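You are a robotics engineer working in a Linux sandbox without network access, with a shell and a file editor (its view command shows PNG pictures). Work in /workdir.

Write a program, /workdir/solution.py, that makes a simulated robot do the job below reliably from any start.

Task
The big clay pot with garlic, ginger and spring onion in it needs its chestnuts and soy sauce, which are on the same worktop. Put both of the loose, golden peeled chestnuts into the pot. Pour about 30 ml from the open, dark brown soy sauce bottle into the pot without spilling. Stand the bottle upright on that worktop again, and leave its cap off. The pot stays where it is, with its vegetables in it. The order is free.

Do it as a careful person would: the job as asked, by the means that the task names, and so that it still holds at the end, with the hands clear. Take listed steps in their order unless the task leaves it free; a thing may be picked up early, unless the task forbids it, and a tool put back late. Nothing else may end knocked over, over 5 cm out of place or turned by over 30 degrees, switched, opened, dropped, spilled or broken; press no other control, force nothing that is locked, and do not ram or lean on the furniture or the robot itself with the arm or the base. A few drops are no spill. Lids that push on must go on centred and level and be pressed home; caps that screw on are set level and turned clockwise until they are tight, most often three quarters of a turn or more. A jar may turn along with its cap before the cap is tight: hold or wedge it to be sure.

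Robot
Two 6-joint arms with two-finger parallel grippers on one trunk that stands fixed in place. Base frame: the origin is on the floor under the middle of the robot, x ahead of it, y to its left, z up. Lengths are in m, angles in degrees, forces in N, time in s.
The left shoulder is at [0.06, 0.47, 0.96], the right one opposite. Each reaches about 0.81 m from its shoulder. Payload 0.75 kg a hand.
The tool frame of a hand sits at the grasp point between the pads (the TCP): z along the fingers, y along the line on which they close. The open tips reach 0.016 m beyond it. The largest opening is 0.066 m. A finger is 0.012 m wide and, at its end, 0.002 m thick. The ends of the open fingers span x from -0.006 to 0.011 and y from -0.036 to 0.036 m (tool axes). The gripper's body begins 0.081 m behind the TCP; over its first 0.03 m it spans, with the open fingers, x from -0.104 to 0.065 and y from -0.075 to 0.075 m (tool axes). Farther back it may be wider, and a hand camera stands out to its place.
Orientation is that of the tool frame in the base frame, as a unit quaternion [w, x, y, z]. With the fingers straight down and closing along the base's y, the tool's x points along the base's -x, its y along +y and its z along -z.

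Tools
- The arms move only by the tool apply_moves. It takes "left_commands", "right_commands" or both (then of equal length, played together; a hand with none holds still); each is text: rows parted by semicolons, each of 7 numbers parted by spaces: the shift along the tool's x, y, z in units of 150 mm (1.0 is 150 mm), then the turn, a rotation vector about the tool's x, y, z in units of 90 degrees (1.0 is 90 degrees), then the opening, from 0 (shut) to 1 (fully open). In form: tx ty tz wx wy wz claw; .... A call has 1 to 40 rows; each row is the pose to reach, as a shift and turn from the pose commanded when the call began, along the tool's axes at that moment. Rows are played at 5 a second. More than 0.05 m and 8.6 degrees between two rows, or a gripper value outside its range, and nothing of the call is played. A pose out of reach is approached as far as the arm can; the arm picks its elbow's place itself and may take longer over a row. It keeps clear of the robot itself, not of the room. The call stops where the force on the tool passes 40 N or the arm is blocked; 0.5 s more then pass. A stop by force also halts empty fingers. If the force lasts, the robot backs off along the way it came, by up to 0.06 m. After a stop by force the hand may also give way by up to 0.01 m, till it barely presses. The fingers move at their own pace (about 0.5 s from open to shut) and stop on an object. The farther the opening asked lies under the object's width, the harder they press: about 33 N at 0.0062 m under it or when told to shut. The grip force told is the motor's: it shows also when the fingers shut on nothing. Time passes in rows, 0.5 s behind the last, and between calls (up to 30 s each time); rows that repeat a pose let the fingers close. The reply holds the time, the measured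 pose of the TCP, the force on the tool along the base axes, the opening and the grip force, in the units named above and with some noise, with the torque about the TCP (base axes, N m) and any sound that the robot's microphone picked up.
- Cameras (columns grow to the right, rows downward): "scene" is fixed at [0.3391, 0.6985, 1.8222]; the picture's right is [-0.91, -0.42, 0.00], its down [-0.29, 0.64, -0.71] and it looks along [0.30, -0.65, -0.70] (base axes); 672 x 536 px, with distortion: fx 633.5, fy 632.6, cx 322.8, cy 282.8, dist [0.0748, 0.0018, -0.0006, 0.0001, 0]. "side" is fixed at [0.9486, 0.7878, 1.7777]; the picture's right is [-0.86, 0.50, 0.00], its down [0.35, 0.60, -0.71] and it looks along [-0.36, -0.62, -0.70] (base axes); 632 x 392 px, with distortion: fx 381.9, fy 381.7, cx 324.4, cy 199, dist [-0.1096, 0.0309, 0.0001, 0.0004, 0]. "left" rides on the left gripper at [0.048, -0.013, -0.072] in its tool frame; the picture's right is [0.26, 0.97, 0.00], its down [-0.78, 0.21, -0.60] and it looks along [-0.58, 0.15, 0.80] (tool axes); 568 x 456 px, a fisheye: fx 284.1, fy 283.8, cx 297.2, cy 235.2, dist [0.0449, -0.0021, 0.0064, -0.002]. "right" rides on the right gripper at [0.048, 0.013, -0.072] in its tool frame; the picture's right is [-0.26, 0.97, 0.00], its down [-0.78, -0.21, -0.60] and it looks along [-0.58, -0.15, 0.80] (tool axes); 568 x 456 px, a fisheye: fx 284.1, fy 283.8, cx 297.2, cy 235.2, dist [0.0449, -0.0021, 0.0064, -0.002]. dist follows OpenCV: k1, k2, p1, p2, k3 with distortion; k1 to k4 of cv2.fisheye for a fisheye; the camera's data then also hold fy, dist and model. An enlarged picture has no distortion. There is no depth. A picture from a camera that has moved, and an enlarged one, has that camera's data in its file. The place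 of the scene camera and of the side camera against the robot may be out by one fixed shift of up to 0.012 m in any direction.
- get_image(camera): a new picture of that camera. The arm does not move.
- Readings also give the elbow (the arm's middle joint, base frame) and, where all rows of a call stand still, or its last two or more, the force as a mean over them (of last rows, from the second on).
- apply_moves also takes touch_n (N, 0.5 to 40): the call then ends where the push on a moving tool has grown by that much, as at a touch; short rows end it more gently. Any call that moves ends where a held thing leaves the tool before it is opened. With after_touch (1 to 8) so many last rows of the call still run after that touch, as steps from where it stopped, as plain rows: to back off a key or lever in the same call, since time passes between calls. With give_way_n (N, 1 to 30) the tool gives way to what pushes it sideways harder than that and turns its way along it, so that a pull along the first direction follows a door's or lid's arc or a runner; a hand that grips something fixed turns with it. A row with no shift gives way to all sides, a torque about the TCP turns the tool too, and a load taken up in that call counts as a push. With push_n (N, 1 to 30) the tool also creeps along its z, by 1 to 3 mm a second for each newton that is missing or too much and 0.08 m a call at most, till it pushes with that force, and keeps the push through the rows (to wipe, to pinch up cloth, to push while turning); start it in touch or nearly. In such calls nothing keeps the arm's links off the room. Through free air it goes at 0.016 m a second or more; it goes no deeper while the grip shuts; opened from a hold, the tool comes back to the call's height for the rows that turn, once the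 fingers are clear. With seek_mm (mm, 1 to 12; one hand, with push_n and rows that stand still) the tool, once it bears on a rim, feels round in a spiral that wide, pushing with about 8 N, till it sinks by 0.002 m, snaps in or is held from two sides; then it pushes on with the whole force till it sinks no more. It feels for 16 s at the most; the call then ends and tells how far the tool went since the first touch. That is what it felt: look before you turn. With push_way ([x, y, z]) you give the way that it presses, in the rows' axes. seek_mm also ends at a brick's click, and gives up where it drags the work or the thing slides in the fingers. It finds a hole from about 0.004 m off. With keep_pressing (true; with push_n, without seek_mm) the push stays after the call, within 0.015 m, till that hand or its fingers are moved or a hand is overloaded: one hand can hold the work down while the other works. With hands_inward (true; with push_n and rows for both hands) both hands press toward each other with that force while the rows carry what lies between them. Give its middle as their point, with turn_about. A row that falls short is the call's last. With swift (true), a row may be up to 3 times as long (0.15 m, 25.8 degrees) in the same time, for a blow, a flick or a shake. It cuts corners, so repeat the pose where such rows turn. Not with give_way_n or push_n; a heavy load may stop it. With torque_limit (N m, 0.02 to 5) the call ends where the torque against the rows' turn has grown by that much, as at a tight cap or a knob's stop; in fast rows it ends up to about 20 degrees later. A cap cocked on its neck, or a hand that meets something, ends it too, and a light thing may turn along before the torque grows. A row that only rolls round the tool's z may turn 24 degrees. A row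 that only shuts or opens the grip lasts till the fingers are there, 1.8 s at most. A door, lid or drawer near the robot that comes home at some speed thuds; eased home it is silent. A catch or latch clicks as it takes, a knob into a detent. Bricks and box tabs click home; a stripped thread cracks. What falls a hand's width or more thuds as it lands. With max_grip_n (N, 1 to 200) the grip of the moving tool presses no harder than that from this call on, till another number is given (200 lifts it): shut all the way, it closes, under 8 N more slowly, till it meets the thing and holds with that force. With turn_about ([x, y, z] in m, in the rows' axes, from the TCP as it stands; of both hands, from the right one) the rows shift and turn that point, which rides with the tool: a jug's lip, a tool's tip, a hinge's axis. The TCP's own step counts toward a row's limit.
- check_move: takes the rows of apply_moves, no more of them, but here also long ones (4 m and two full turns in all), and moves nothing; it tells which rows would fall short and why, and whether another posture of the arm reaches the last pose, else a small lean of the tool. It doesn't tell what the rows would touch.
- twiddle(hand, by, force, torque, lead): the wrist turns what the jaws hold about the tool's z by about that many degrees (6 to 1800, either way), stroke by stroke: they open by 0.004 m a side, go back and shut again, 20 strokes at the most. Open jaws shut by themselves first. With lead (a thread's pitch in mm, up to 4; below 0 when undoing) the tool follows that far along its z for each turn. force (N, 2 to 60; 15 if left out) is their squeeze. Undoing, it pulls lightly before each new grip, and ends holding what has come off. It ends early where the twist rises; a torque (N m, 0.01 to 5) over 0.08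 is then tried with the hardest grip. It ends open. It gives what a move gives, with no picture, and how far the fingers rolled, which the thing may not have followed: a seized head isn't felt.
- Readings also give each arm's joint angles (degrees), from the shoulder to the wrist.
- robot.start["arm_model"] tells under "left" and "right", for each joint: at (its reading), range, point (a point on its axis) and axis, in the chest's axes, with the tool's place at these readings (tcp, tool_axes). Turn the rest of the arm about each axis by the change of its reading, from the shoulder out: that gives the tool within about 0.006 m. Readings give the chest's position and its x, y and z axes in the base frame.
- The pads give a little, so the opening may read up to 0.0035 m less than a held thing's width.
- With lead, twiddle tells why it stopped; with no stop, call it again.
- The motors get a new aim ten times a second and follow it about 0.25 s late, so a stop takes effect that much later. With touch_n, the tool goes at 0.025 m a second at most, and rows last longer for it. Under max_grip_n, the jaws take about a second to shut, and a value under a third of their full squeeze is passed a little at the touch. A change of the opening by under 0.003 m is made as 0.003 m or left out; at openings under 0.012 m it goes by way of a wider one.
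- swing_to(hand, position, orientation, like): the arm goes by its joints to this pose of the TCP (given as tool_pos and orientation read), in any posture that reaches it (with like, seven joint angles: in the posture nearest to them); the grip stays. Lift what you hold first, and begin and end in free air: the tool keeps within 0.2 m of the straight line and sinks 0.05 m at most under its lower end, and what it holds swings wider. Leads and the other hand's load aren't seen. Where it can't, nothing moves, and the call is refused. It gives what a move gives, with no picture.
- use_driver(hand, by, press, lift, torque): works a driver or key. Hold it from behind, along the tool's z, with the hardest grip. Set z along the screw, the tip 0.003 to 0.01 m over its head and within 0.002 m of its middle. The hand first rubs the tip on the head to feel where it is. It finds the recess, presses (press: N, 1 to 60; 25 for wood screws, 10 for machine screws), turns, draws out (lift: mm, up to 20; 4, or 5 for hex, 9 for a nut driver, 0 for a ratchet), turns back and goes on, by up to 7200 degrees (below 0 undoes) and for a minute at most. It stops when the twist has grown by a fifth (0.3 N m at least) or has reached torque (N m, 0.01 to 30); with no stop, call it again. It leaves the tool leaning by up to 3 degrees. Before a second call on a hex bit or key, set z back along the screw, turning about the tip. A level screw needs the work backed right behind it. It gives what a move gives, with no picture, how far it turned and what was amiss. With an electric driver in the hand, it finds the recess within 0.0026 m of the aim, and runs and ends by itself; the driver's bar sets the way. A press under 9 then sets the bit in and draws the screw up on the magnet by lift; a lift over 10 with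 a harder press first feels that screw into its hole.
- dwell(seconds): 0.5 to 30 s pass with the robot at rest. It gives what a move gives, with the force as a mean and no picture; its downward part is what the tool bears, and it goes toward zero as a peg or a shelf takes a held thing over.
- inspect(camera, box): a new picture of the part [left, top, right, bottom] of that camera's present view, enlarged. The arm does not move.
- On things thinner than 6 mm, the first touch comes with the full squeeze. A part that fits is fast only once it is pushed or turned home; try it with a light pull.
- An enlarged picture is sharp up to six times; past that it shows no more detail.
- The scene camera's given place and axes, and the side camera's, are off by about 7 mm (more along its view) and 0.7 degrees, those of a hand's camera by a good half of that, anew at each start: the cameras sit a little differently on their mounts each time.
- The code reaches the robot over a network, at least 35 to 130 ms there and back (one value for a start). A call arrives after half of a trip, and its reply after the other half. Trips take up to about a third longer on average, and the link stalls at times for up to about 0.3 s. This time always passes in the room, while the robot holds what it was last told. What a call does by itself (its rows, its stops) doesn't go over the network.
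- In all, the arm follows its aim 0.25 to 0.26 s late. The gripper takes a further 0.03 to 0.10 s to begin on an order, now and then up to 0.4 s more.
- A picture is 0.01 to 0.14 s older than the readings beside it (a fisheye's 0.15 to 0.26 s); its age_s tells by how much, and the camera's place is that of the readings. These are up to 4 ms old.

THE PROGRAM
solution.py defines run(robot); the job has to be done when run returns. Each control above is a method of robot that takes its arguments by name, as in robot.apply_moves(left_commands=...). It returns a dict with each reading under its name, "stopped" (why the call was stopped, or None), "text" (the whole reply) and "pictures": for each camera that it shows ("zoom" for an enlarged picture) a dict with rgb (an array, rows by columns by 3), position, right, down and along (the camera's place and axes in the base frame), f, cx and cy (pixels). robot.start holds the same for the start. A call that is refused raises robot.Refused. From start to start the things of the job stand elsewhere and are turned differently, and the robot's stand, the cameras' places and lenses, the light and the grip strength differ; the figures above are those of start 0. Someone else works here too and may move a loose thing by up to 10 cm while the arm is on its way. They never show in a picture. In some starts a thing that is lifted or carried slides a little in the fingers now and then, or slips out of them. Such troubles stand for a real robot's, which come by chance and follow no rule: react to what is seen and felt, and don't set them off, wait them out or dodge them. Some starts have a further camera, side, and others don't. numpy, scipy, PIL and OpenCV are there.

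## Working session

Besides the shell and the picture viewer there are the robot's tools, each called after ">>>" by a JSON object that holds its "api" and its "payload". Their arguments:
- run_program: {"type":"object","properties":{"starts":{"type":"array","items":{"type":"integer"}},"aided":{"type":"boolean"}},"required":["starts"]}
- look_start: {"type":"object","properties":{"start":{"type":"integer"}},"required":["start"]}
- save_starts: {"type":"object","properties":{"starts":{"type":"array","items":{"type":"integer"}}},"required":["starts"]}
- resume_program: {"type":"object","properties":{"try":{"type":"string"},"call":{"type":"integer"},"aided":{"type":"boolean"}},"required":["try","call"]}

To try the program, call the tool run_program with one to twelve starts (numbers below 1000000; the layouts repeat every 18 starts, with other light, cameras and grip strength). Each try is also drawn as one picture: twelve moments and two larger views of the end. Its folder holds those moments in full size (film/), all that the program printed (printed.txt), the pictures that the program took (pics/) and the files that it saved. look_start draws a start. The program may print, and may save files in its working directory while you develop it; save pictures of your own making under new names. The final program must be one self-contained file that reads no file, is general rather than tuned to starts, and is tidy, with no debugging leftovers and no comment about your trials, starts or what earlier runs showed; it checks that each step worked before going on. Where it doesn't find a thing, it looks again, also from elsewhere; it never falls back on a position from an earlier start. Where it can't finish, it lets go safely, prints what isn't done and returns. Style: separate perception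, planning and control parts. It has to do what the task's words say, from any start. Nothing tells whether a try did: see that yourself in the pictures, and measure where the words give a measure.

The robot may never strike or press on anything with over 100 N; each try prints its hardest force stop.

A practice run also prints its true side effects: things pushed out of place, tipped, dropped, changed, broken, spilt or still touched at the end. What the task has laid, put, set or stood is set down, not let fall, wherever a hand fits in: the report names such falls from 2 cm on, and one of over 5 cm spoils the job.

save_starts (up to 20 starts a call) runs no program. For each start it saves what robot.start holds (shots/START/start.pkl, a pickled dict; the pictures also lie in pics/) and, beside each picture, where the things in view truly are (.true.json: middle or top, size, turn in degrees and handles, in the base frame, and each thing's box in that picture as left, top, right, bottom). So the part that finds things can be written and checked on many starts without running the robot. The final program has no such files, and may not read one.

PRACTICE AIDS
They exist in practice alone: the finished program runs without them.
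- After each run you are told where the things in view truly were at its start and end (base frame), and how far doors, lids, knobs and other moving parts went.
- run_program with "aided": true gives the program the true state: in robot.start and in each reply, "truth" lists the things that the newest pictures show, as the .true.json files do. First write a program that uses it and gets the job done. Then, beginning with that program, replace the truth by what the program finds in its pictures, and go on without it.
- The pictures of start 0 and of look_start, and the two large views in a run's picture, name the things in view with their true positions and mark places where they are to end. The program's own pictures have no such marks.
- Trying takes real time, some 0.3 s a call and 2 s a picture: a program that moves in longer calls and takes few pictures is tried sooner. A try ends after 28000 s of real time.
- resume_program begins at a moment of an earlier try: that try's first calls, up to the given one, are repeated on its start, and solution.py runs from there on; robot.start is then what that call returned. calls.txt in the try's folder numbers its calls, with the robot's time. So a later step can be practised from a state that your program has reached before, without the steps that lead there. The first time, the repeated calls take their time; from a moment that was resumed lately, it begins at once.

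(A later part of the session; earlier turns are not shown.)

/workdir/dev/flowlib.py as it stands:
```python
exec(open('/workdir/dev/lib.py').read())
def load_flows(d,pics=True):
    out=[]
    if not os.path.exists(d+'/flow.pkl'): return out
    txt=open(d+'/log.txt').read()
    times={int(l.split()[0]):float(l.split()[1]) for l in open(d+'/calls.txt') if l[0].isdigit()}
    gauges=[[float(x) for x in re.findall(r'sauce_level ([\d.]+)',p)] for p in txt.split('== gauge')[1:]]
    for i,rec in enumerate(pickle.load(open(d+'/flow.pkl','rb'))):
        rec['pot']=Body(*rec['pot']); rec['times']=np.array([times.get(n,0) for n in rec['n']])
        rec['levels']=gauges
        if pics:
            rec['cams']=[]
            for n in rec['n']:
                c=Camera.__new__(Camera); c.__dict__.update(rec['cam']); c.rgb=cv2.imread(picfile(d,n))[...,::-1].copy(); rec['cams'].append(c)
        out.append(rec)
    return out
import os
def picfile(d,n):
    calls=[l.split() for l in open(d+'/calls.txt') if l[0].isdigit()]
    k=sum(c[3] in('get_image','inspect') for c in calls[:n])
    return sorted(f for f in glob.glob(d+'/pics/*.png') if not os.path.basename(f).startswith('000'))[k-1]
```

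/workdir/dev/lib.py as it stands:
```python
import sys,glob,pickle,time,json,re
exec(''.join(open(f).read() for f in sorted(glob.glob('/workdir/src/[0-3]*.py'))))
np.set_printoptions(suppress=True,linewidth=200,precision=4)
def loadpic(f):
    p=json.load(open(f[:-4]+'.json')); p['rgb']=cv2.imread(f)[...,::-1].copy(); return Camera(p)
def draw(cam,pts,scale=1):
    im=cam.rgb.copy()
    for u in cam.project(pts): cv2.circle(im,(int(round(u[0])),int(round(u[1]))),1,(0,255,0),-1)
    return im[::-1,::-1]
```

```bash
cd /workdir && cat src/5_job.py; cat dev/trace.py dev/s.py
```

```text
# ======================================================================================
# The job
# ======================================================================================

NUTS, NUT_OPENING, NUT_FORCE = 2, 0.056, 14
DOSE, DOSE_SLACK, FULLEST = 30.0, 5.5, 220.0
SURVEYS = (22, 8, 34)
LEANS = (-6, -3, 0, 3, 6)

Grip = namedtuple("Grip", "bottle pose aim swivel pitch")     # how the standing bottle was taken


class Worktop:
    """What both parts of the job share: the arms, the pot and the ways to look and to withdraw."""

    def __init__(self, robot):
        self.troubles = (Trouble, robot.Refused)
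        self.arms = [Arm(robot, "left"), Arm(robot, "right")]
        fixed = [find_pot(Camera(picture)) for name, picture in robot.start["pictures"].items()
                 if name in ("scene", "side")]
        pot, score = max(fixed, key=lambda item: item[1])
        for arm in self.arms:
            arm.pot = Body(pot.foot, UP) if score > 0.6 else None

    def other(self, arm):
        return self.arms[arm is self.arms[0]]

    def attempt(self, step, *arguments, times=3):
        """Runs a step till it goes through; False if it never does."""
        for _ in range(times):
            try:
                step(*arguments)
                return True
            except self.troubles as trouble:
                print(trouble)
        return False

    @staticmethod
    def see_pot(arm, camera):
        """Levels an arm and its picture by the pot's rim; False where the rim isn't clear."""
        pot, score = find_pot(camera, LEANS)
        expected = arm.pot and np.linalg.norm(pot.foot - arm.pot.foot) < 0.04
        if score < (0.4 if expected else 0.5) or angle_between(pot.axis, UP) > 11:
            return False
        arm.pot = arm.level(pot, camera)
        return True

    @staticmethod
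    def see_pot_again(arm):
        """The same from close by; False unless the rim is about where it was seen before."""
        camera = arm.look()
        pot, score = refind_pot(camera, arm.pot)
        if score < 0.33 or np.linalg.norm(pot.foot - arm.pot.foot) > 0.03:
            return False
        arm.pot = arm.level(pot, camera)
        return True

    def survey(self, arm, inward):
        """A picture of an arm's side of the worktop, or None where the pot is still unknown."""
        arm.opening = FULL_OPENING if arm.mount_score == 0 else 0
        arm.move(survey_pose(arm.kin, inward))
        if arm.opening:
            arm.look_and_calibrate()
        arm.set_jaws(0)
        camera = arm.look()
        return camera if self.see_pot(arm, camera) or arm.pot else None

    def face_pot(self, arm):
        """Looks at the pot from straight before it, for its place as this hand will meet it."""
        for back in (0.2, 0.25, 0.16):
            arm.move(plan_pot_view(arm.kin, arm.pot, back))
            if self.see_pot(arm, arm.look()):
                return
        raise Trouble("the pot's rim is not clear to see")

    def withdraw(self, arm):
        """Takes a hand up, out of the way of everything on the worktop."""
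        if arm.pose.p[2] < WORKTOP + 0.17:
            self.attempt(lambda: arm.move(raised(arm.kin, arm.pose.p, WORKTOP + 0.23), step=0.02))

    def park(self):
        for arm in self.arms:
            if not arm.grips(0.015):
                self.withdraw(arm)
                self.attempt(arm.move, arm.home)


class Chestnuts:
    """Takes the loose chestnuts one by one and lays them on the floor of the pot."""

    def __init__(self, worktop):
        self.worktop = worktop
        self.spots = []                    # where those in the pot lie, from its middle
        self.radius = None                 # of the one in hand
        self.refuge = {}                   # for each arm, a pose in which it could let go of that

    def do(self):
        """Returns what is left undone."""
        arms = self.worktop.arms
        for _ in range(5 * NUTS):
            try:
                holder = next((arm for arm in arms if self.holds(arm)), None)
                if holder is None:
                    found = self.search(SURVEYS if len(self.spots) < NUTS else SURVEYS[:1])
                    if found is None:
                        break
                    self.worktop.face_pot(self.layer(found[0]))
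                    holder = self.pick(*found)
                self.deliver(holder)
            except self.worktop.troubles as trouble:
                print("chestnut:", trouble)
                for arm in arms:
                    self.worktop.withdraw(arm)
        for arm in filter(self.holds, arms):
            self.worktop.attempt(self.let_go, arm)
            self.worktop.withdraw(arm)
        missing = NUTS - len(self.spots)
        return ["%d chestnut(s) still to be laid in the pot" % missing] if missing > 0 else []

    def layer(self, arm):
        """The arm to lay a chestnut in: the one that has it, unless the other reaches in better."""
        other = self.worktop.other(arm)
        if other.pot is None or other.mount_score == 0:
            self.worktop.survey(other, SURVEYS[0])
        own, theirs = (plan_nut_release(a.kin, a.pot or arm.pot, self.spots)[2]
                       for a in (arm, other))
        return other if other.pot and own < 0.003 and theirs > own + 0.004 else arm

    @staticmethod
    def holds(arm):
        return arm.grips(0.016, 0.044)

    def let_go(self, arm):
        """The last resort: takes a chestnut down to where it can rest, and opens the hand."""
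        goal = self.refuge[arm]
        arm.move(raised(arm.kin, goal.p, WORKTOP + 0.23))
        arm.settle(goal.shifted(UP * 0.04), 0.006, 2)
        arm.settle(goal, 0.004, 3, step=0.008)
        arm.set_jaws(arm.width + 0.016)
        arm.move(goal.backed(0.06), step=0.015)

    def search(self, surveys):
        for inward in surveys:
            for arm in self.worktop.arms:
                camera = self.worktop.survey(arm, inward)
                nuts = find_nuts(camera, arm.pot) if camera else []
                for nut in sorted(nuts, key=lambda p: np.linalg.norm(p - arm.kin.shoulder)):
                    if self.grasp_axes(arm, nut, nuts) is not None:
                        return arm, nut, nuts
        return None

    @staticmethod
    def grasp_axes(arm, nut, nuts):
        others = [other for other in nuts if other is not nut]
        return plan_nut_grasp(arm.kin, nut, NUT_OPENING, others, arm.pot)

    def pick(self, arm, nut, nuts):
        arm.opening = FULL_OPENING
        for _ in range(3):
            axes = self.grasp_axes(arm, nut, nuts)
            require(axes is not None, "no free way to it")
            arm.move(pose_with(NUT_IN_HAND, nut, axes).backed(0.12))
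            nuts, expected = find_nuts(arm.look_and_calibrate(), arm.pot), nut
            require(nuts, "it is gone from its place")
            nut = min(nuts, key=lambda p: np.linalg.norm(p - expected))
            if np.linalg.norm(nut - expected) < 0.025:
                break
        arm.opening = NUT_OPENING
        self.refuge[arm] = pose_with(NUT_IN_HAND, nut, axes)
        self.radius = self.take(arm, nut, axes, NUT_IN_HAND, (0.11, 0.06, 0.03), 0.015,
                                (0.017, 0.003))
        arm.move(arm.pose.backed(0.04), raised(arm.kin, nut, nut[2] + 0.2), step=0.025)
        require(self.holds(arm), "it slipped in the lift")
        return arm

    def take(self, arm, nut, axes, seat, stages, doubt, size, giver=None):
        """Closes in on a chestnut along the tool, aiming anew at each stage, and grips it.

        `seat` is its place in the hand and `size` its radius with the doubt about that.  In
        a giver's hand it creeps along with that hand.  Returns its radius as it was seen.
        """
        guess, sightings, gate = nut, [], 2 * doubt
        anchor = giver.pose.p if giver else None
        creep = np.zeros(3)
        for back in (*stages, 0, 0, 0):
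            goal = pose_with(seat, nut + creep, axes).backed(back)
            arm.settle(goal, *((0.004, 2) if back > 0.04 else (0.0025, 3)))
            if giver:
                giver.read(arm.reply)
                require(self.holds(giver), "it slipped from the giving hand")
                creep = giver.pose.p - anchor
            camera = arm.look()
            blob = nut_blob(camera, nut + creep, gate)
            require(blob, "it is not where the hand is going")
            sightings.append((camera.position - creep, blob))
            nut, radius = locate_nut(sightings, guess, doubt, *size)
            gate = 0.02
            miss = abs(arm.pose.to_tool(nut + creep) - seat)
            if back == 0 and (miss < [0.0035, 0.004, 0.005]).all():
                break
        arm.set_jaws(0, NUT_FORCE)
        require(self.holds(arm), "the fingers missed it")
        return radius

    def deliver(self, arm):
        other = self.worktop.other(arm)
        if self.holds(other) or self.layer(arm) is other:
            self.hand_over(arm, other)
            arm = other
        self.lay_down(arm)

    def hand_over(self, giver, taker):
        giving, taking = plan_hand_over(giver.kin, taker.kin, giver.pot)
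        between = taker.pot.foot - giver.pot.foot
        self.refuge[taker] = plan_nut_release(taker.kin, taker.pot, self.spots)[0]
        if not self.holds(taker):
            taker.opening = NUT_OPENING
            taker.move(taking.shifted(between).backed(0.14))
            giver.move(giving)
            giver.settle(giving, 0.008, 2)
            require(self.holds(giver), "it slipped on the way to the other hand")
            self.take(taker, giver.pose.to_base(NUT_IN_HAND) + between, taking.R, NUT_HANDED,
                      (0.13, 0.07, 0.035), 0.03, (self.radius, 0.0015), giver)
        giver.set_jaws(giver.width + 0.018)
        giver.nudge(-0.07 * giver.aim.R[:, 2])
        giver.move(survey_pose(giver.kin, SURVEYS[0]))
        taker.read(giver.reply)
        require(self.holds(taker), "it slipped from the other hand")

    def hover(self, arm):
        goal = plan_nut_release(arm.kin, arm.pot, self.spots)[0]
        over = plan_way_in(arm.kin, arm.pot, goal)[0]
        arm.move(raised(arm.kin, over.p, over.p[2] + 0.05), over)
        arm.settle(over, 0.008, 1)

    def lay_down(self, arm):
        self.hover(arm)
        if not self.worktop.see_pot_again(arm):
            self.worktop.face_pot(arm)
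            self.hover(arm)
        goal, spot, _ = plan_nut_release(arm.kin, arm.pot, self.spots)
        over, near = plan_way_in(arm.kin, arm.pot, goal)
        arm.settle(near, 0.004, 3)
        arm.settle(goal, 0.004, 2, step=0.008)
        require(self.holds(arm), "it slipped over the pot")
        require(arm.pose.p[2] < goal.p[2] + 0.02, "the hand does not get down to the pot's floor")
        arm.set_jaws(arm.width + 0.016)
        self.spots.append(spot)
        arm.move(near, over, plan_pot_view(arm.kin, arm.pot, 0.2), step=0.02)


class Sauce:
    """Pours under the other hand's eye, and measures the result on the standing bottle."""

    def __init__(self, worktop):
        self.worktop = worktop
        self.filled, self.poured = None, 0.0
        self.held = None                   # the bottle in the tool frame
        self.dry_tilt = 4.5                # how far past the brim it may be tilted with no stream

    def do(self):
        """Returns what is left undone."""
        arm = bottle = None
        for _ in range(10):
            try:
                if bottle is None:
                    arm, bottle = self.search()
                bottle, volume = self.gauge(arm, bottle)
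                if volume:
                    self.filled = self.filled or volume + self.poured
                    self.poured = self.filled - volume
                if self.poured > DOSE - DOSE_SLACK:
                    print("about %.0f ml of sauce poured" % self.poured)
                    return []
                bottle = self.serve(arm, bottle)
            except self.worktop.troubles as trouble:
                print("sauce:", trouble)
                bottle = None
                if arm and self.holds(arm):
                    return ["the bottle is not stood back in its place"]
                for hand in self.worktop.arms:
                    self.worktop.withdraw(hand)
        return ["the sauce, of which about %.0f ml is poured" % self.poured]

    def search(self):
        for inward in SURVEYS:
            for arm in reversed(self.worktop.arms):
                camera = self.worktop.survey(arm, inward)
                if camera:
                    tiles = plan_bottle_search(arm.kin, arm.pot, 0.06)
                    bottle, score = find_bottle(camera, tiles, 0.06)
                    if score > 0.55:
                        self.worktop.face_pot(arm)
                        return arm, Body(bottle.foot, UP)
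        raise Trouble("the bottle is not to be seen")

    @staticmethod
    def see(arm, bottle, span):
        camera = arm.look_and_calibrate()
        found, score = refind_bottle(camera, bottle, span)
        require(score > 0.48 and angle_between(found.axis, UP) < 8,
                "the bottle is not where the hand is going")
        return arm.level(found, camera), camera

    def gauge(self, arm, bottle):
        """The standing bottle and the volume in it; None for that unless two views agree on it."""
        arm.opening, levels = FULL_OPENING, []
        for height in (0.27, 0.245, 0.295, 0.225):
            arm.move(plan_level_view(arm.kin, bottle, height))
            bottle, camera = self.see(arm, bottle, 0.03)
            close = arm.enlarge(camera, bottle_corners(bottle, camera.position))
            fitted = Edges(close).fit_body(bottle_outline, bottle, 0.03, REACHES[2:])[0]
            level = sauce_level(close, fitted)
            if level:
                agreeing = [other for other in levels if abs(other - level) < 0.0013]
                if agreeing:
                    return bottle, volume_at(np.mean(agreeing + [level]))
                levels.append(level)
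        return bottle, None

    def serve(self, arm, bottle):
        """Takes the bottle, pours what is missing and stands it back."""
        watcher = self.worktop.other(arm)
        watcher.opening = FULL_OPENING
        self.worktop.face_pot(watcher)
        watcher.move(plan_stream_view(watcher.kin, watcher.pot))
        self.worktop.see_pot_again(watcher)
        grip = self.grasp(arm, bottle)
        try:
            self.lift(arm, grip)
            self.pour(arm, watcher)
        finally:
            self.worktop.attempt(self.stand, arm, grip)
        require(not self.holds(arm), "the bottle is still in the hand")
        return grip.bottle

    def grasp(self, arm, bottle):
        arm.opening = FULL_OPENING
        bottle = self.see(arm, bottle, 0.03)[0]
        plan = plan_bottle_grasp(arm.kin, bottle, arm.pot)
        require(plan, "no free way to the bottle")
        swivel, pitch = plan
        arm.move(bottle_pose(arm.kin, bottle, swivel, 45, 0.1, 0.14))
        bottle = self.see(arm, bottle, 0.03)[0]
        try:
            for back, span, within in ((0.085, 0.03, 0.004), (0.045, 0.012, 0.002),
                                       (-0.005, 0.006, 0.003)):
                arm.settle(bottle_pose(arm.kin, bottle, swivel, pitch, back), within, 3)
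                bottle = self.see(arm, bottle, span)[0]
        except Trouble:
            self.draw_off(arm, bottle, swivel, pitch)
            raise
        arm.set_jaws(0, 200)
        self.held = Body(arm.pose.to_tool(bottle.foot) * [1, 0, 1], arm.pose.R.T @ UP)
        return Grip(bottle, arm.pose, arm.aim, swivel, pitch)

    @staticmethod
    def draw_off(arm, bottle, swivel, pitch):
        height = max(arm.pose.p[2] - bottle.foot[2], GRIP_HEIGHT)
        arm.move(bottle_pose(arm.kin, bottle, swivel, pitch, 0.085, height), step=0.015)
        arm.move(bottle_pose(arm.kin, bottle, swivel, 45, 0.1, max(height, 0.14)))

    @staticmethod
    def holds(arm):
        """Whether the fingers are on the bottle at all, be it by the neck."""
        return arm.grips(0.015)

    def see_held(self, arm):
        self.held = held_by_width(self.held, arm.width)
        held, score = refind_held(arm.look(), arm.pose, self.held)
        if score > 0.45:
            self.held = held
        return score > 0.45

    def check_held(self, arm):
        """Raises Trouble unless the bottle is seen to sit well in the hand."""
        require(self.holds(arm), "the bottle slipped from the fingers")
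        require(self.see_held(arm) or self.see_held(arm), "the held bottle is not clear to see")
        require(grip_height(self.held) < GRIP_HEIGHT + 0.02, "the bottle slid down in the fingers")

    def lift(self, arm, grip):
        require(arm.width > 0.044, "the fingers missed the bottle")
        arm.follow(grip.aim.shifted(UP * 0.06), step=0.012)
        self.check_held(arm)
        arm.settle(plan_carry(arm.kin, grip.pose), 0.012, 3)
        self.check_held(arm)

    def pour(self, arm, watcher):
        """Brings the bottle over the pot, tilted to just short of running, and doses from there."""
        brim = tilt_keeping((self.filled or FULLEST) - self.poured)
        arm.settle(plan_pour(arm.kin, self.held, arm.pot, 55, 0.22, 0.09), 0.02, 1)
        self.check_held(arm)
        goal = plan_pour(arm.kin, self.held, arm.pot, brim - 10, 0.18)
        arm.settle(goal, 0.006, 3, step=0.01)
        self.check_held(arm)
        require(self.worktop.see_pot_again(watcher), "the pot is not where it was")
        mouth = goal.to_base(self.held.foot + self.held.axis * BOTTLE_HEIGHT)
        meter = FlowMeter(watcher, mouth + watcher.pot.foot - arm.pot.foot)
        try:
            self.tip(arm, brim - 1.5 - tilt_of(arm.pose, self.held), rows=8)
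            self.dose(arm, meter, brim + self.dry_tilt + (0 if self.filled else 5))
        finally:
            self.poured += meter.amount
            self.tip(arm, -8)

    @staticmethod
    def tip(arm, angle, rows=1):
        arm.roll(-arm.kin.inward * angle, rows)

    def dose(self, arm, meter, steepest):
        """Tilts on in small steps, to keep a thin stream running till there is enough."""
        missing = DOSE - self.poured
        for _ in range(40):
            tilt = tilt_of(arm.pose, self.held)
            meter.watch(arm.reply["t"], tilt, missing)
            if meter.amount > missing:
                return
            if tilt > steepest and not meter.running:
                break
            self.tip(arm, 0.5)
        self.dry_tilt += 1.5
        raise Trouble("it is not seen to run")

    def stand(self, arm, grip):
        """Brings the bottle back upright to where it stood, lets go and draws the hand off."""
        if self.holds(arm) and tilt_of(arm.pose, self.held) > 55:
            arm.settle(plan_pour(arm.kin, self.held, arm.pot, 50, 0.23, 0.09), 0.02, 1)
        away = arm.pose.p - grip.pose.p
        if self.holds(arm) and (away[2] > 0.11 or np.linalg.norm(away[:2]) > 0.05):
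            arm.settle(plan_carry(arm.kin, grip.pose), 0.02, 2)
            self.see_held(arm)
            arm.settle(plan_stand(arm.kin, self.held, grip).shifted(UP * 0.055), 0.01, 1)
        if self.holds(arm):
            self.see_held(arm)
            down = plan_stand(arm.kin, self.held, grip)
            if arm.pose.p[2] > down.p[2] + 0.03:
                arm.settle(down.shifted(UP * 0.022), 0.005, 2, step=0.008)
            arm.set_down(down)
        if arm.opening == 0:
            arm.set_jaws(FULL_OPENING)
        if arm.pose.p[2] < grip.pose.p[2] + 0.12:
            self.draw_off(arm, grip.bottle, grip.swivel, grip.pitch)


def run(robot):
    worktop = Worktop(robot)
    undone = Chestnuts(worktop).do() + Sauce(worktop).do()
    worktop.park()
    print("Not done: " + "; ".join(undone) if undone else "Done.")


# ---- development tracing (not part of the solution) ----
import time as _time, re as _re
_S={'text':{},'t0':_time.time(),'n':0,'t':0,'seen':[]}
def _fmt(x):
    if isinstance(x,Body): return 'Body(%s ax %s)'%(np.round(x.foot,4),np.round(np.degrees(x.axis[:2]),1)) if x.axis[2]>.9 else 'Body(%s %s)'%(np.round(x.foot,4),np.round(x.axis,3))
    if isinstance(x,Pose): return 'Pose(%s y%.0f p%.0f)'%(np.round(x.p,4),bearing(x.R[:,2]),np.degrees(np.arcsin(-x.R[2,2])))
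    if isinstance(x,Blob): return 'Blob(%s %s)'%(np.round(x.radii,4),x.clean)
    if isinstance(x,(tuple,list)): return '('+', '.join(_fmt(v) for v in x)+')'
    if isinstance(x,np.ndarray) and x.shape==(3,3): return 'axes(y%.0f p%.0f)'%(bearing(x[:,2]),np.degrees(np.arcsin(-x[2,2])))
    if isinstance(x,(np.ndarray,float,np.floating)): return str(np.round(x,4))
    if isinstance(x,Arm): return x.side
    if isinstance(x,Camera): return 'cam'
    return str(x)
def log(*a):
    with open('log.txt','a') as f: f.write(' '.join(_fmt(x) for x in a)+'\n')
def _wrap(name):
    f=globals()[name]
    def g(*a,**k):
        t=_time.process_time(); r=f(*a,**k); log('   ',name,r,'(%.1fs)'%(_time.process_time()-t) if _time.process_time()-t>.5 else ''); return r
    globals()[name]=g
for _n in 'refind_pot refind_held find_pot find_bottle refind_bottle sauce_level mount_error find_nuts locate_nut nut_blob plan_nut_release plan_bottle_grasp'.split(): _wrap(_n)
def _wrapm(cls,name,enter=True,leave=False):
    f=getattr(cls,name)
    def g(self,*a,**k):
        if enter: log('==',name,*[x for x in a if not isinstance(x,list)][:4],'wall %d'%(_time.time()-_S['t0']))
        r=f(self,*a,**k)
        if leave: log('   ',name,'->',r)
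        return r
    setattr(cls,name,g)
for _c,_ns in ((Worktop,'survey park'),(Chestnuts,'pick take hand_over lay_down let_go'),(Sauce,'gauge serve grasp lift pour stand')):
    for _n in _ns.split(): _wrapm(_c,_n)
import pickle as _pk
_sw,_th,_up=StreamWatch.__init__,StreamWatch.flow,FlowMeter.watch
def _sw2(self,camera,pot,spot):
    _sw(self,camera,pot,spot); _S.setdefault('flows',[]).append(dict(pot=tuple(pot),spot=spot,cam=dict(camera.__dict__,rgb=None),n=[_S['n']],t=[],tilt=[],m=[]))
def _th2(self,camera):
    r=_th(self,camera); f=_S['flows'][-1]; f['n'].append(_S['n']); f['m'].append(r); return r
def _up2(self,time,*most):
    f=_S['flows'][-1]; k=len(f['m']); f.setdefault('k',[]).append(k); _S['quiet']=True; _up(self,time,*most); r=self.amount; _S['quiet']=False; f['t'].append(time); f['tilt'].append(_S['T']); f['total']=_S['sauce'].poured
    log('    seen %.1f model %.1f'%(self.seen,self.drained[self.brim]),'burst %.1f max %.2f n%d poured %.1f'%(r,max(f['m'][k:]),len(f['m'])-k,_S['sauce'].poured),'veg z',_S.pop('vz','')); f['times']=self.times; _pk.dump(_S['flows'],open('flow.pkl','wb'))
StreamWatch.__init__,StreamWatch.flow,FlowMeter.watch=_sw2,_th2,_up2
_lev=Arm.level
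def _level(self,body,camera):
    r=_lev(self,body,camera); log('    level',self,r,'tilt',np.round(np.degrees(Rotation.from_matrix(self.tilt).as_rotvec()),1),'in tool',np.round(self.pose.to_tool(r.foot+UP*.078)*1000,1)); return r
Arm.level=_level
_tilt_of=tilt_of
_play=Arm.send
def _p(self,rows,**k):
    try: return _play(self,rows,**k)
    finally:
        if _S.get('sauce') and _S['sauce'].held: _S['T']=tilt_of(self.pose,_S['sauce'].held)
        r=_S['last']; e=np.degrees(Rotation.from_matrix(self.aim.R.T@self.reading.R).as_rotvec())
        log(' #%d t%.1f'%(_S['n'],r['t']),self.side[0],'n%d'%len(rows),self.pose,'err',np.round((self.reading.p-self.aim.p)*1000),np.round(e,1),'F',np.round(r[self.side+'_contact_force']),'w',self.width,'g%.0f'%r[self.side+'_gripper_force'],'q',np.round(np.degrees(self.q_read)).astype(int),*(['T%.2f'%tilt_of(self.pose,_S['sauce'].held)] if _S.get('sauce') and _S['sauce'].held and _S['sauce'].holds(self) else []),r['stopped'] or '')
Arm.send=_p
class _Robot:
    def __init__(s,r): s._r=r; s.start=r.start; s.Refused=r.Refused
    def __getattr__(s,n):
        f=getattr(s._r,n)
        def g(**k):
            r=f(**k); _S['n']+=1; _S['last']=r if 't' in r else _S.get('last')
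            if n in('get_image','inspect'):
                tr=[(t['name'][:9],t['centre'],t.get('tilt','')) for t in r.get('truth',[]) if t["name"] in("peeled chestnut","soy sauce bottle","clay pot")]
                for t in r.get('truth',[]):
                    if t['name'][:3] in('gar','gin','spr'): _S['vz']=max(_S.get('vz',0),t['centre'][2])
                new=[t for t in tr if t not in _S['seen']]; _S['seen']+=new
                if not _S.get('quiet'): log(' #%d'%_S['n'],n,k.get('camera'),*([str(new).replace("'","")] if new else []))
            else:
                extra=[l for l in r['text'].split('\n') if l.strip() and not _re.match(r'(t|left_[a-z_ ]+|right_[a-z_ ]+|chest [a-z]+): |\w+ joints allow',l)]
                extra=[l[:300] for l in extra if _S['text'].setdefault(_re.sub(r'[-0-9.]+','',l),[]).append(1) or len(_S['text'][_re.sub(r'[-0-9.]+','',l)])<7]
                if extra: log('   TEXT',*extra)
            return r
        return g
_si=Sauce.__init__
def _si2(self,w): _si(self,w); _S['sauce']=self
Sauce.__init__=_si2
_run=run
_print=print
def print(*a): log('PRINT',*a); _print(*a)
def run(robot):
    try: _run(_Robot(robot))
    except Exception as e:
        import traceback; log(traceback.format_exc()); _print('CRASH',repr(e))
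# s.py RUN... : one summary per try
exec(open('/workdir/dev/flowlib.py').read())
for d in sorted(sum([glob.glob('/workdir/runs/'+a+'*') for a in sys.argv[1:]],[])):
    if not os.path.exists(d+'/log.txt'): continue
    txt=open(d+'/log.txt').read(); print(d[14:],' '.join(m[1] for m in re.finditer(r'== (pick|hand_over|lay_down|let_go|gauge|grasp|pour|park)',txt)))
    for p in txt.split('== gauge')[1:]:
        lv=re.findall(r'sauce_level (\S+)',p); out='   gauge '+'/'.join('%.1f'%volume_at(float(x)) if x!='None' else x for x in lv)
        good=[float(x) for x in lv if x!='None']; e=tilt_keeping(volume_at(good[-1])) if good else 0
        b=re.findall(r'T([\d.]+) *\n(?:   TEXT.*\n)?\s+(?:seen \S+ model \S+ )?burst ([\d.]+) max ([\d.]+) n(\d+) poured ([\d.]+) veg z ?([\d.]*)',p); k=next((i for i,x in enumerate(b) if float(x[1])>0.1),len(b))
        if b: out+=' | '+' '.join("%.1f:%s"%(float(x[0])-e,x[1]) for x in b[max(k-1,0):])+' drymax %.2f'%max([float(x[2]) for x in b[:k]]+[0])
        if b: out+=' '+(re.findall(r'seen \S+ model \S+',p) or [''])[-1]
        print(out)
    for l in re.findall(r'(?:PRINT|TEXT) .*',txt): print('   ',l[:170])
```

```bash
cd /workdir && cat dev/flowlib.py; echo ------; cat dev/t39.py; echo ------; cat dev/t47.py; echo ------; cat dev/t50.py; ls dev/pours | head -80; df -h /workdir | tail -1; nproc
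```

```text
exec(open('/workdir/dev/lib.py').read())
def load_flows(d,pics=True):
    out=[]
    if not os.path.exists(d+'/flow.pkl'): return out
    txt=open(d+'/log.txt').read()
    times={int(l.split()[0]):float(l.split()[1]) for l in open(d+'/calls.txt') if l[0].isdigit()}
    gauges=[[float(x) for x in re.findall(r'sauce_level ([\d.]+)',p)] for p in txt.split('== gauge')[1:]]
    for i,rec in enumerate(pickle.load(open(d+'/flow.pkl','rb'))):
        rec['pot']=Body(*rec['pot']); rec['times']=np.array([times.get(n,0) for n in rec['n']])
        rec['levels']=gauges
        if pics:
            rec['cams']=[]
            for n in rec['n']:
                c=Camera.__new__(Camera); c.__dict__.update(rec['cam']); c.rgb=cv2.imread(picfile(d,n))[...,::-1].copy(); rec['cams'].append(c)
        out.append(rec)
    return out
import os
def picfile(d,n):
    calls=[l.split() for l in open(d+'/calls.txt') if l[0].isdigit()]
    k=sum(c[3] in('get_image','inspect') for c in calls[:n])
    return sorted(f for f in glob.glob(d+'/pics/*.png') if not os.path.basename(f).startswith('000'))[k-1]
------
# replays recorded pours through the built FlowMeter
exec(open('/workdir/dev/flowlib.py').read()); exec(open('/workdir/src/4_ctrl.py').read())
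for d in sorted(sum([glob.glob('runs/'+a+'*') for a in sys.argv[1:]],[])):
  txt=open(d+'/log.txt').read(); mt,mT=np.array([(float(t),float(T)) for t,T in re.findall(r' #\d+ t([\d.]+) r .* T([\d.]+)',txt)]).T
  r=load_flows(d)[0]; L=[np.median(l) for l in r['levels'] if l]
  class Wt:
    pot=r['pot']; it=iter(r['cams'])
    def look(s): pass
    def enlarge(s,*a): return next(s.it)
  m=FlowMeter(Wt(),r['spot']); t0=time.process_time()
  for t in r['times'][1:]: m.count(t,m.stream.flow(m.glance()),mT[np.searchsorted(mt,t)-1])
  print(d,'gauged %.1f seen %.1f model %.1f'%(volume_at(L[0])-volume_at(L[1]),m.seen,m.drained[m.brim]),'ms/frame %.0f'%((time.process_time()-t0)*1000/len(m.times)))
------
# caches drop pixels with their places in the stream's plane
exec(open('/workdir/dev/flowlib.py').read())
src=open('src/1c_find.py').read(); src=src[src.index('class StreamWatch'):]
src=src.replace('< 0.04\n','< 0.06\n        self.passing,self.toward=passing,toward\n').replace('''        drops = peak[''','''        sel=self.window & (peak > 0.17) & (cover > 0.55 * peak); self.last=(np.flatnonzero(sel[self.window]).astype(np.int32),peak[sel],cover[sel])
        drops = peak[''').replace('/ 80','/ 120').replace('self.height > 20','True')
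exec(src)
os.makedirs('dev/drops',exist_ok=True)
for d in sorted(sum([glob.glob('runs/'+a+'*') for a in sys.argv[1:]],[])):
  try: flows=load_flows(d)
  except Exception as e: print(d,'skip',e); continue
  txt=open(d+'/log.txt').read()
  moves=[(float(t),float(T)) for t,T in re.findall(r' #\d+ t([\d.]+) r .* T([\d.]+)',txt)]
  for i,r in enumerate(flows):
    L=[np.median(l) for l in r['levels'] if l]; L=[l for j,l in enumerate(L) if j==0 or len(flows)>1 or j==len(L)-1]
    if len(L)<i+2: print(d,'no gauge'); continue
    W=StreamWatch(r['cams'][0],r['pot'],r['spot']); F=[]
    for c in r['cams'][1:]: W.flow(c); F.append(W.last)
    P=W.passing[W.part][W.window]; side=np.cross(UP,unit(W.toward)); t=r['times'][1:]
    pickle.dump(dict(d=d[5:],i=i,F=F,window=W.window,s=(P-r['spot'])@side*1000,z=(P[:,2]-r['pot'].foot[2])*1000,mouth=r['spot']-r['pot'].foot,dist=np.linalg.norm(W.toward),side=side,t=t,V0=volume_at(L[i]),V1=volume_at(L[i+1]),moves=[m for m in moves if t[0]-1<m[0]<t[-1]+3],pixel=W.pixel,own=np.array(r['m']),owntimes=pickle.load(open(d+'/flow.pkl','rb'))[i].get('times')),open('dev/drops/%s_%d.pkl'%(d[5:],i),'wb'))
    print(d,i,len(t),'%.1f'%(volume_at(L[i])-volume_at(L[i+1])),np.round(r['spot']-r['pot'].foot,3),flush=True)
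------
exec(open('/workdir/dev/t49.py').read().split("\nif __name__")[0])
ok=np.array([n not in('117',) for n in names]); D=[r for r,o in zip(D,ok) if o]; y=y[ok]; new=new[ok]; names=[n for n,o in zip(names,ok) if o]
def feats(r):
    w=local(r,-25,40); flat=np.flatnonzero(r['window']); out=[]; px=r['pixel']
    for i,p,c in r['F']:
        dark=p>.65; f=np.zeros(8)
        f[0]=w[i[~dark]].sum()*px**2; f[1]=w[i[dark]].sum()*px**2; f[4]=(w[i]*c*~dark).sum()*px**2
        for cls,(a,b) in ((dark,(2,3)),(~dark,(5,6))):
          if cls.any():
            m=np.zeros(r['window'].shape,np.uint8); m.flat[flat[i[cls]]]=1; dt=cv2.distanceTransform(m,cv2.DIST_L2,5).flat[flat[i[cls]]]
            f[a]=(w[i[cls]]*(dt-.4)*px).sum()*px**2
            n,lab,st,_=cv2.connectedComponentsWithStats(m); f[b]=(w[i[cls]]/st[lab.flat[flat[i[cls]]],4]*(st[lab.flat[flat[i[cls]]],4]*px**2>1.5)).sum()
        out.append(f)
    return np.array(out)
for r in D: r['Q']=feats(r)
pickle.dump([{k:v for k,v in r.items() if k not in('F','s','z','window')} for r in D],open('dev/Q.pkl','wb'))
A=np.array([total(r,r['Q']) for r in D]); lab='faintA darkA darkT darkN faintC faintT faintN'.split()
import itertools
res=[]
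for n in (1,2,3):
  for c in itertools.combinations(range(7),n):
    e,x=loo(A[:,c],y); res.append((np.sqrt((e**2).mean()),[lab[k] for k in c],x.round(2)))
for r in sorted(res,key=lambda r:r[0])[:14]: print(r)
018_start111_0.pkl
018_start114_0.pkl
018_start117_0.pkl
018_start123_0.pkl
019_start126_0.pkl
019_start126_1.pkl
019_start127_0.pkl
019_start128_0.pkl
019_start128_1.pkl
019_start133_0.pkl
019_start133_1.pkl
019_start133_2.pkl
025_start1001_0.pkl
025_start1002_0.pkl
025_start1003_0.pkl
025_start1004_0.pkl
026_start1005_0.pkl
026_start1006_0.pkl
026_start1007_0.pkl
026_start1008_0.pkl
026_start1009_0.pkl
026_start1009_1.pkl
026_start1010_0.pkl
026_start1011_0.pkl
026_start1022_0.pkl
/dev/vda        252G  7.2G   74G   9% /
2
```

```bash
cd /workdir && python3 dev/s.py 026 029; cat runs/029_start2024/printed.txt | head -40
```

```text
026_start1005 pick hand_over lay_down pick hand_over lay_down gauge grasp pour gauge park
   gauge 173.7/171.5 | 0.0:0.0 0.6:1.9 1.1:9.7 1.8:19.9 2.1:26.5 2.4:29.8 2.7:30.6 drymax 0.03 seen 32.4 model 27.6
   gauge 142.5/142.9
    PRINT about 30 ml of sauce poured
    PRINT Done.
026_start1006 pick lay_down pick lay_down gauge grasp pour gauge park
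   gauge 161.8/162.7 | 0.7:0.0 1.5:6.8 2.0:10.2 2.5:19.1 2.8:21.4 3.1:28.7 3.5:31.0 drymax 0.00 seen 30.3 model 29.8
   gauge 132.8/133.6
    TEXT stops so far: 1, the hardest at 40 N stopped in row 5 (left hand): the force on the tool passed its limit at 40 N (the readings are from after the stop); the command
    TEXT stops so far: 2, the hardest at 40 N stopped in row 8 (left hand): the force on the tool passed its limit at 40 N (the readings are from after the stop); the command
    TEXT stops so far: 2, the hardest at 40 N
    TEXT stops so far: 2, the hardest at 40 N
    TEXT stops so far: 2, the hardest at 40 N
    TEXT stops so far: 2, the hardest at 40 N
    PRINT about 29 ml of sauce poured
    PRINT Done.
026_start1007 pick lay_down pick lay_down gauge grasp pour gauge park
   gauge 143.7/144.1 | 1.2:0.0 1.5:1.3 2.0:7.6 2.5:15.4 2.8:17.9 3.3:26.0 3.8:30.1 drymax 0.01 seen 29.6 model 28.4
   gauge 114.6/116.3
    PRINT about 28 ml of sauce poured
    PRINT Done.
026_start1008 pick hand_over lay_down pick hand_over lay_down gauge grasp pour gauge park
   gauge 175.3/174.9 | 0.2:0.0 0.7:0.4 1.0:1.5 1.2:1.7 2.1:12.6 2.7:20.5 2.9:27.4 3.3:30.0 drymax 0.00 seen 30.3 model 28.9
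   gauge 145.0/145.8
    PRINT about 30 ml of sauce poured
    PRINT Done.
026_start1009 pick lay_down pick lay_down gauge grasp pour gauge grasp pour gauge park
   gauge 160.6/161.4 | -0.3:0.0 0.3:0.5 1.0:8.7 1.1:10.7 1.9:23.2 2.4:27.2 2.9:30.2 drymax 0.00 seen 29.0 model 29.4
   gauge 136.6/136.1 | 0.3:0.0 1.1:0.2 1.3:0.8 1.8:3.6 2.3:8.8 drymax 0.00 seen 7.3 model 7.2
   gauge 127.3/127.3
    PRINT about 34 ml of sauce poured
    PRINT Done.
026_start1010 pick hand_over lay_down pick hand_over lay_down gauge grasp pour gauge park
   gauge 193.0/193.0 | 0.6:0.0 1.2:9.1 1.6:11.3 2.2:20.3 2.4:21.8 3.1:30.9 drymax 0.06 seen 24.2 model 30.2
   gauge 166.1/166.5
    PRINT about 27 ml of sauce poured
    PRINT Done.
026_start1011 pick lay_down pick lay_down gauge grasp pour gauge park
   gauge 183.8/184.2 | 1.2:0.0 1.9:1.3 2.0:3.7 2.8:12.3 3.1:13.7 3.5:21.9 4.1:25.9 4.7:31.9 drymax 0.09 seen 29.0 model 29.5
   gauge 153.4/153.0
    PRINT about 31 ml of sauce poured
    PRINT Done.
026_start1022 pick hand_over lay_down pick hand_over lay_down gauge grasp pour gauge park
   gauge 185.9/186.3 | -0.3:0.0 -0.0:0.5 0.1:0.5 1.1:1.4 1.3:7.9 2.0:17.2 2.2:19.4 2.9:30.1 drymax 0.00 seen 27.3 model 26.7
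   gauge 158.9/158.9
    PRINT about 27 ml of sauce poured
    PRINT Done.
029_start2024 pick lay_down pick lay_down gauge grasp pour gauge park
   gauge 158.5/158.5 | -1.1:0.0 -0.0:0.2 -0.0:0.1 0.7:2.1 1.4:7.7 1.7:14.1 2.1:20.0 2.8:26.5 2.8:28.1 3.5:30.6 drymax 0.00 seen 26.0 model 33.4
   gauge 123.1/123.1
    TEXT heard: thud
    PRINT about 35 ml of sauce poured
    PRINT Done.
029_start2035 pick lay_down pick lay_down gauge grasp pour gauge park
   gauge 180.8/180.8 | -0.1:0.0 0.5:0.9 0.8:9.8 1.0:11.7 1.8:18.1 2.4:28.9 2.5:30.0 drymax 0.12 seen 28.1 model 31.0
   gauge 155.9/156.4
    PRINT about 25 ml of sauce poured
    PRINT Done.
029_start2037 pick lay_down pick lay_down gauge grasp pour gauge park
   gauge 143.3/143.3 | 2.3:0.1 3.1:4.3 3.1:9.0 3.5:11.5 4.3:22.3 4.8:30.1 drymax 0.23 seen 29.2 model 29.6
   gauge 108.3/107.9
    PRINT about 35 ml of sauce poured
    PRINT Done.
029_start2042 pick lay_down pick lay_down gauge grasp pour gauge park
   gauge 182.1/182.5 | 0.3:0.0 0.8:0.5 1.4:6.9 1.4:9.3 2.3:20.2 2.8:28.3 3.5:31.4 drymax 0.27 seen 28.9 model 32.3
   gauge 151.3/150.5
    PRINT about 31 ml of sauce poured
    PRINT Done.
029_start2055 pick lay_down pick lay_down gauge grasp pour gauge park
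   gauge 154.7/154.3 | 1.7:0.0 2.2:2.3 2.8:7.6 3.3:15.5 4.0:26.4 4.0:28.2 4.6:30.1 drymax 0.25 seen 29.8 model 29.7
   gauge 122.2/121.8
    TEXT heard: thud
    TEXT heard: thud
    PRINT about 32 ml of sauce poured
    PRINT Done.
029_start2073 pick lay_down pick lay_down gauge grasp pour gauge park
   gauge 183.3/183.8 | 1.0:0.0 1.4:0.5 1.5:0.5 2.5:7.0 2.6:8.4 3.6:22.1 3.8:23.6 4.7:30.1 drymax 0.02 seen 25.0 model 31.8
   gauge 152.2/151.3
    PRINT about 32 ml of sauce poured
    PRINT Done.
about 35 ml of sauce poured
Done.
```

```bash
cd /workdir && cat dev/t49.py; echo; cat dev/t48.py; ls dev/drops; ls runs | sed 's/_start.*//' | sort | uniq -c
```

```text
exec(open('/workdir/dev/t48.py').read().split("\nif __name__")[0])
D=[r for r in D if r['V0']-r['V1']>12]; y=np.array([r['V0']-r['V1'] for r in D]); names=[r['d'][9:] for r in D]
new=np.array([r['d'][:3]>='025' for r in D])
def loo(A,y,w=None):
    e=[]
    for i in range(len(y)):
        k=np.arange(len(y))!=i; x=np.linalg.lstsq(A[k],y[k],rcond=None)[0]; e.append(A[i]@x-y[i])
    return np.array(e),np.linalg.lstsq(A,y,rcond=None)[0]
def rep(n,A):
    e,x=loo(A,y); print('%-28s'%n,x.round(2),'rms %.2f new %.2f mad %.2f'%(np.sqrt((e**2).mean()),np.sqrt((e[new]**2).mean()),np.median(abs(e))*1.48)); return e
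if __name__=='__main__':
  ok=np.array([n not in('117',) for n in names]); D=[r for r,o in zip(D,ok) if o]; y=y[ok]; new=new[ok]; names=[n for n,o in zip(names,ok) if o]
  print(names); 
  for n,wf in (('mean',meanw),('local',local),('local -30..45',lambda r:local(r,-30,45)),('local -20..35',lambda r:local(r,-20,35))):
    for cl in ((.17,2),(.17,.65,2),(.17,.3,.65,2),(.17,.3,.65,.85,2),(.25,.75,2),(.3,.5,2)):
        rep(n+str(cl),np.array([total(r,series(r,wf(r),cl)) for r in D]))
  A=np.array([total(r,series(r,local(r))) for r in D]); print(rep('x',A).round(1))
  for r in D[-8:]: print(r['d'],[(round(t-r['t'][0],1),round(T-tilt_keeping(r['V0']),2)) for t,T in r['moves']][-9:],'last frame %.1f'%(r['t'][-1]-r['t'][0]))
  print([round((volume_kept(tilt_keeping(v))-volume_kept(tilt_keeping(v)+2))/2,1) for v in (130,145,160,175,190)])

exec(open('/workdir/dev/lib.py').read())
D=[pickle.load(open(f,'rb')) for f in sorted(glob.glob('dev/drops/*.pkl'))]
def local(r,lo=-50,hi=50):
    s=r['s']; b=np.clip(((s+60)/4).astype(int),0,30); h=np.bincount(b,minlength=31)*r['pixel']**2/4
    return (1/np.maximum(h[b],25))*((s>lo)&(s<hi))
def meanw(r):
    ok=abs(r['s'])<40; return ok/(ok.sum()*r['pixel']**2/80)
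def series(r,w,classes=(0.17,0.65,2)):
    return np.array([np.histogram(p,classes,weights=w[i])[0] for i,p,c in r['F']])*r['pixel']**2
def total(r,q):
    t=r['t']; P=((q[1:]+q[:-1])/2*np.diff(t)[:,None]).sum(0)
    return P+q[t>t[-1]-1].mean(0)*0.6
y=np.array([r['V0']-r['V1'] for r in D])
if __name__=='__main__':
  for r in D:
    w=local(r,-60,60); I=np.concatenate([f[0] for f in r['F']]); s=r['s'][I]; h=1/w[I]
    print(r['d'],r['i'],'true %.1f'%(r['V0']-r['V1']),'s',np.percentile(s,[5,25,50,75,95]).round(0) if len(s) else '','h %.0f z %.0f'%(np.median(h),np.median(r['z'][I])) if len(s) else '','old %.1f local %.1f'%(total(r,series(r,meanw(r)))@[1.46,4.6],total(r,series(r,local(r)))@[1.46,4.6]),'dist %.3f dt %.2f T %.1f'%(r['dist'],np.median(np.diff(r['t'])),r['t'][-1]-r['t'][0]),total(r,series(r,local(r))).round(1))
017_start114_0.pkl
017_start117_0.pkl
017_start120_0.pkl
017_start123_0.pkl
018_start111_0.pkl
018_start114_0.pkl
018_start117_0.pkl
018_start123_0.pkl
019_start126_0.pkl
019_start126_1.pkl
019_start127_0.pkl
019_start128_0.pkl
019_start128_1.pkl
019_start133_0.pkl
019_start133_1.pkl
019_start133_2.pkl
025_start1001_0.pkl
025_start1002_0.pkl
025_start1003_0.pkl
025_start1004_0.pkl
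026_start1005_0.pkl
026_start1006_0.pkl
026_start1007_0.pkl
026_start1008_0.pkl
026_start1009_0.pkl
026_start1009_1.pkl
026_start1010_0.pkl
026_start1011_0.pkl
026_start1022_0.pkl
029_start2024_0.pkl
029_start2035_0.pkl
029_start2037_0.pkl
029_start2042_0.pkl
029_start2055_0.pkl
029_start2073_0.pkl
      1 002
      2 003
      1 004
      1 005
      1 006
      1 007
      2 008
      6 009
      1 010
      9 011
      1 012
      1 013
      4 014
      8 015
      2 016
      4 017
      4 018
      4 019
      4 020
      4 021
      8 022
      4 023
      4 024
      4 025
      8 026
     12 027
     12 028
      6 029
```

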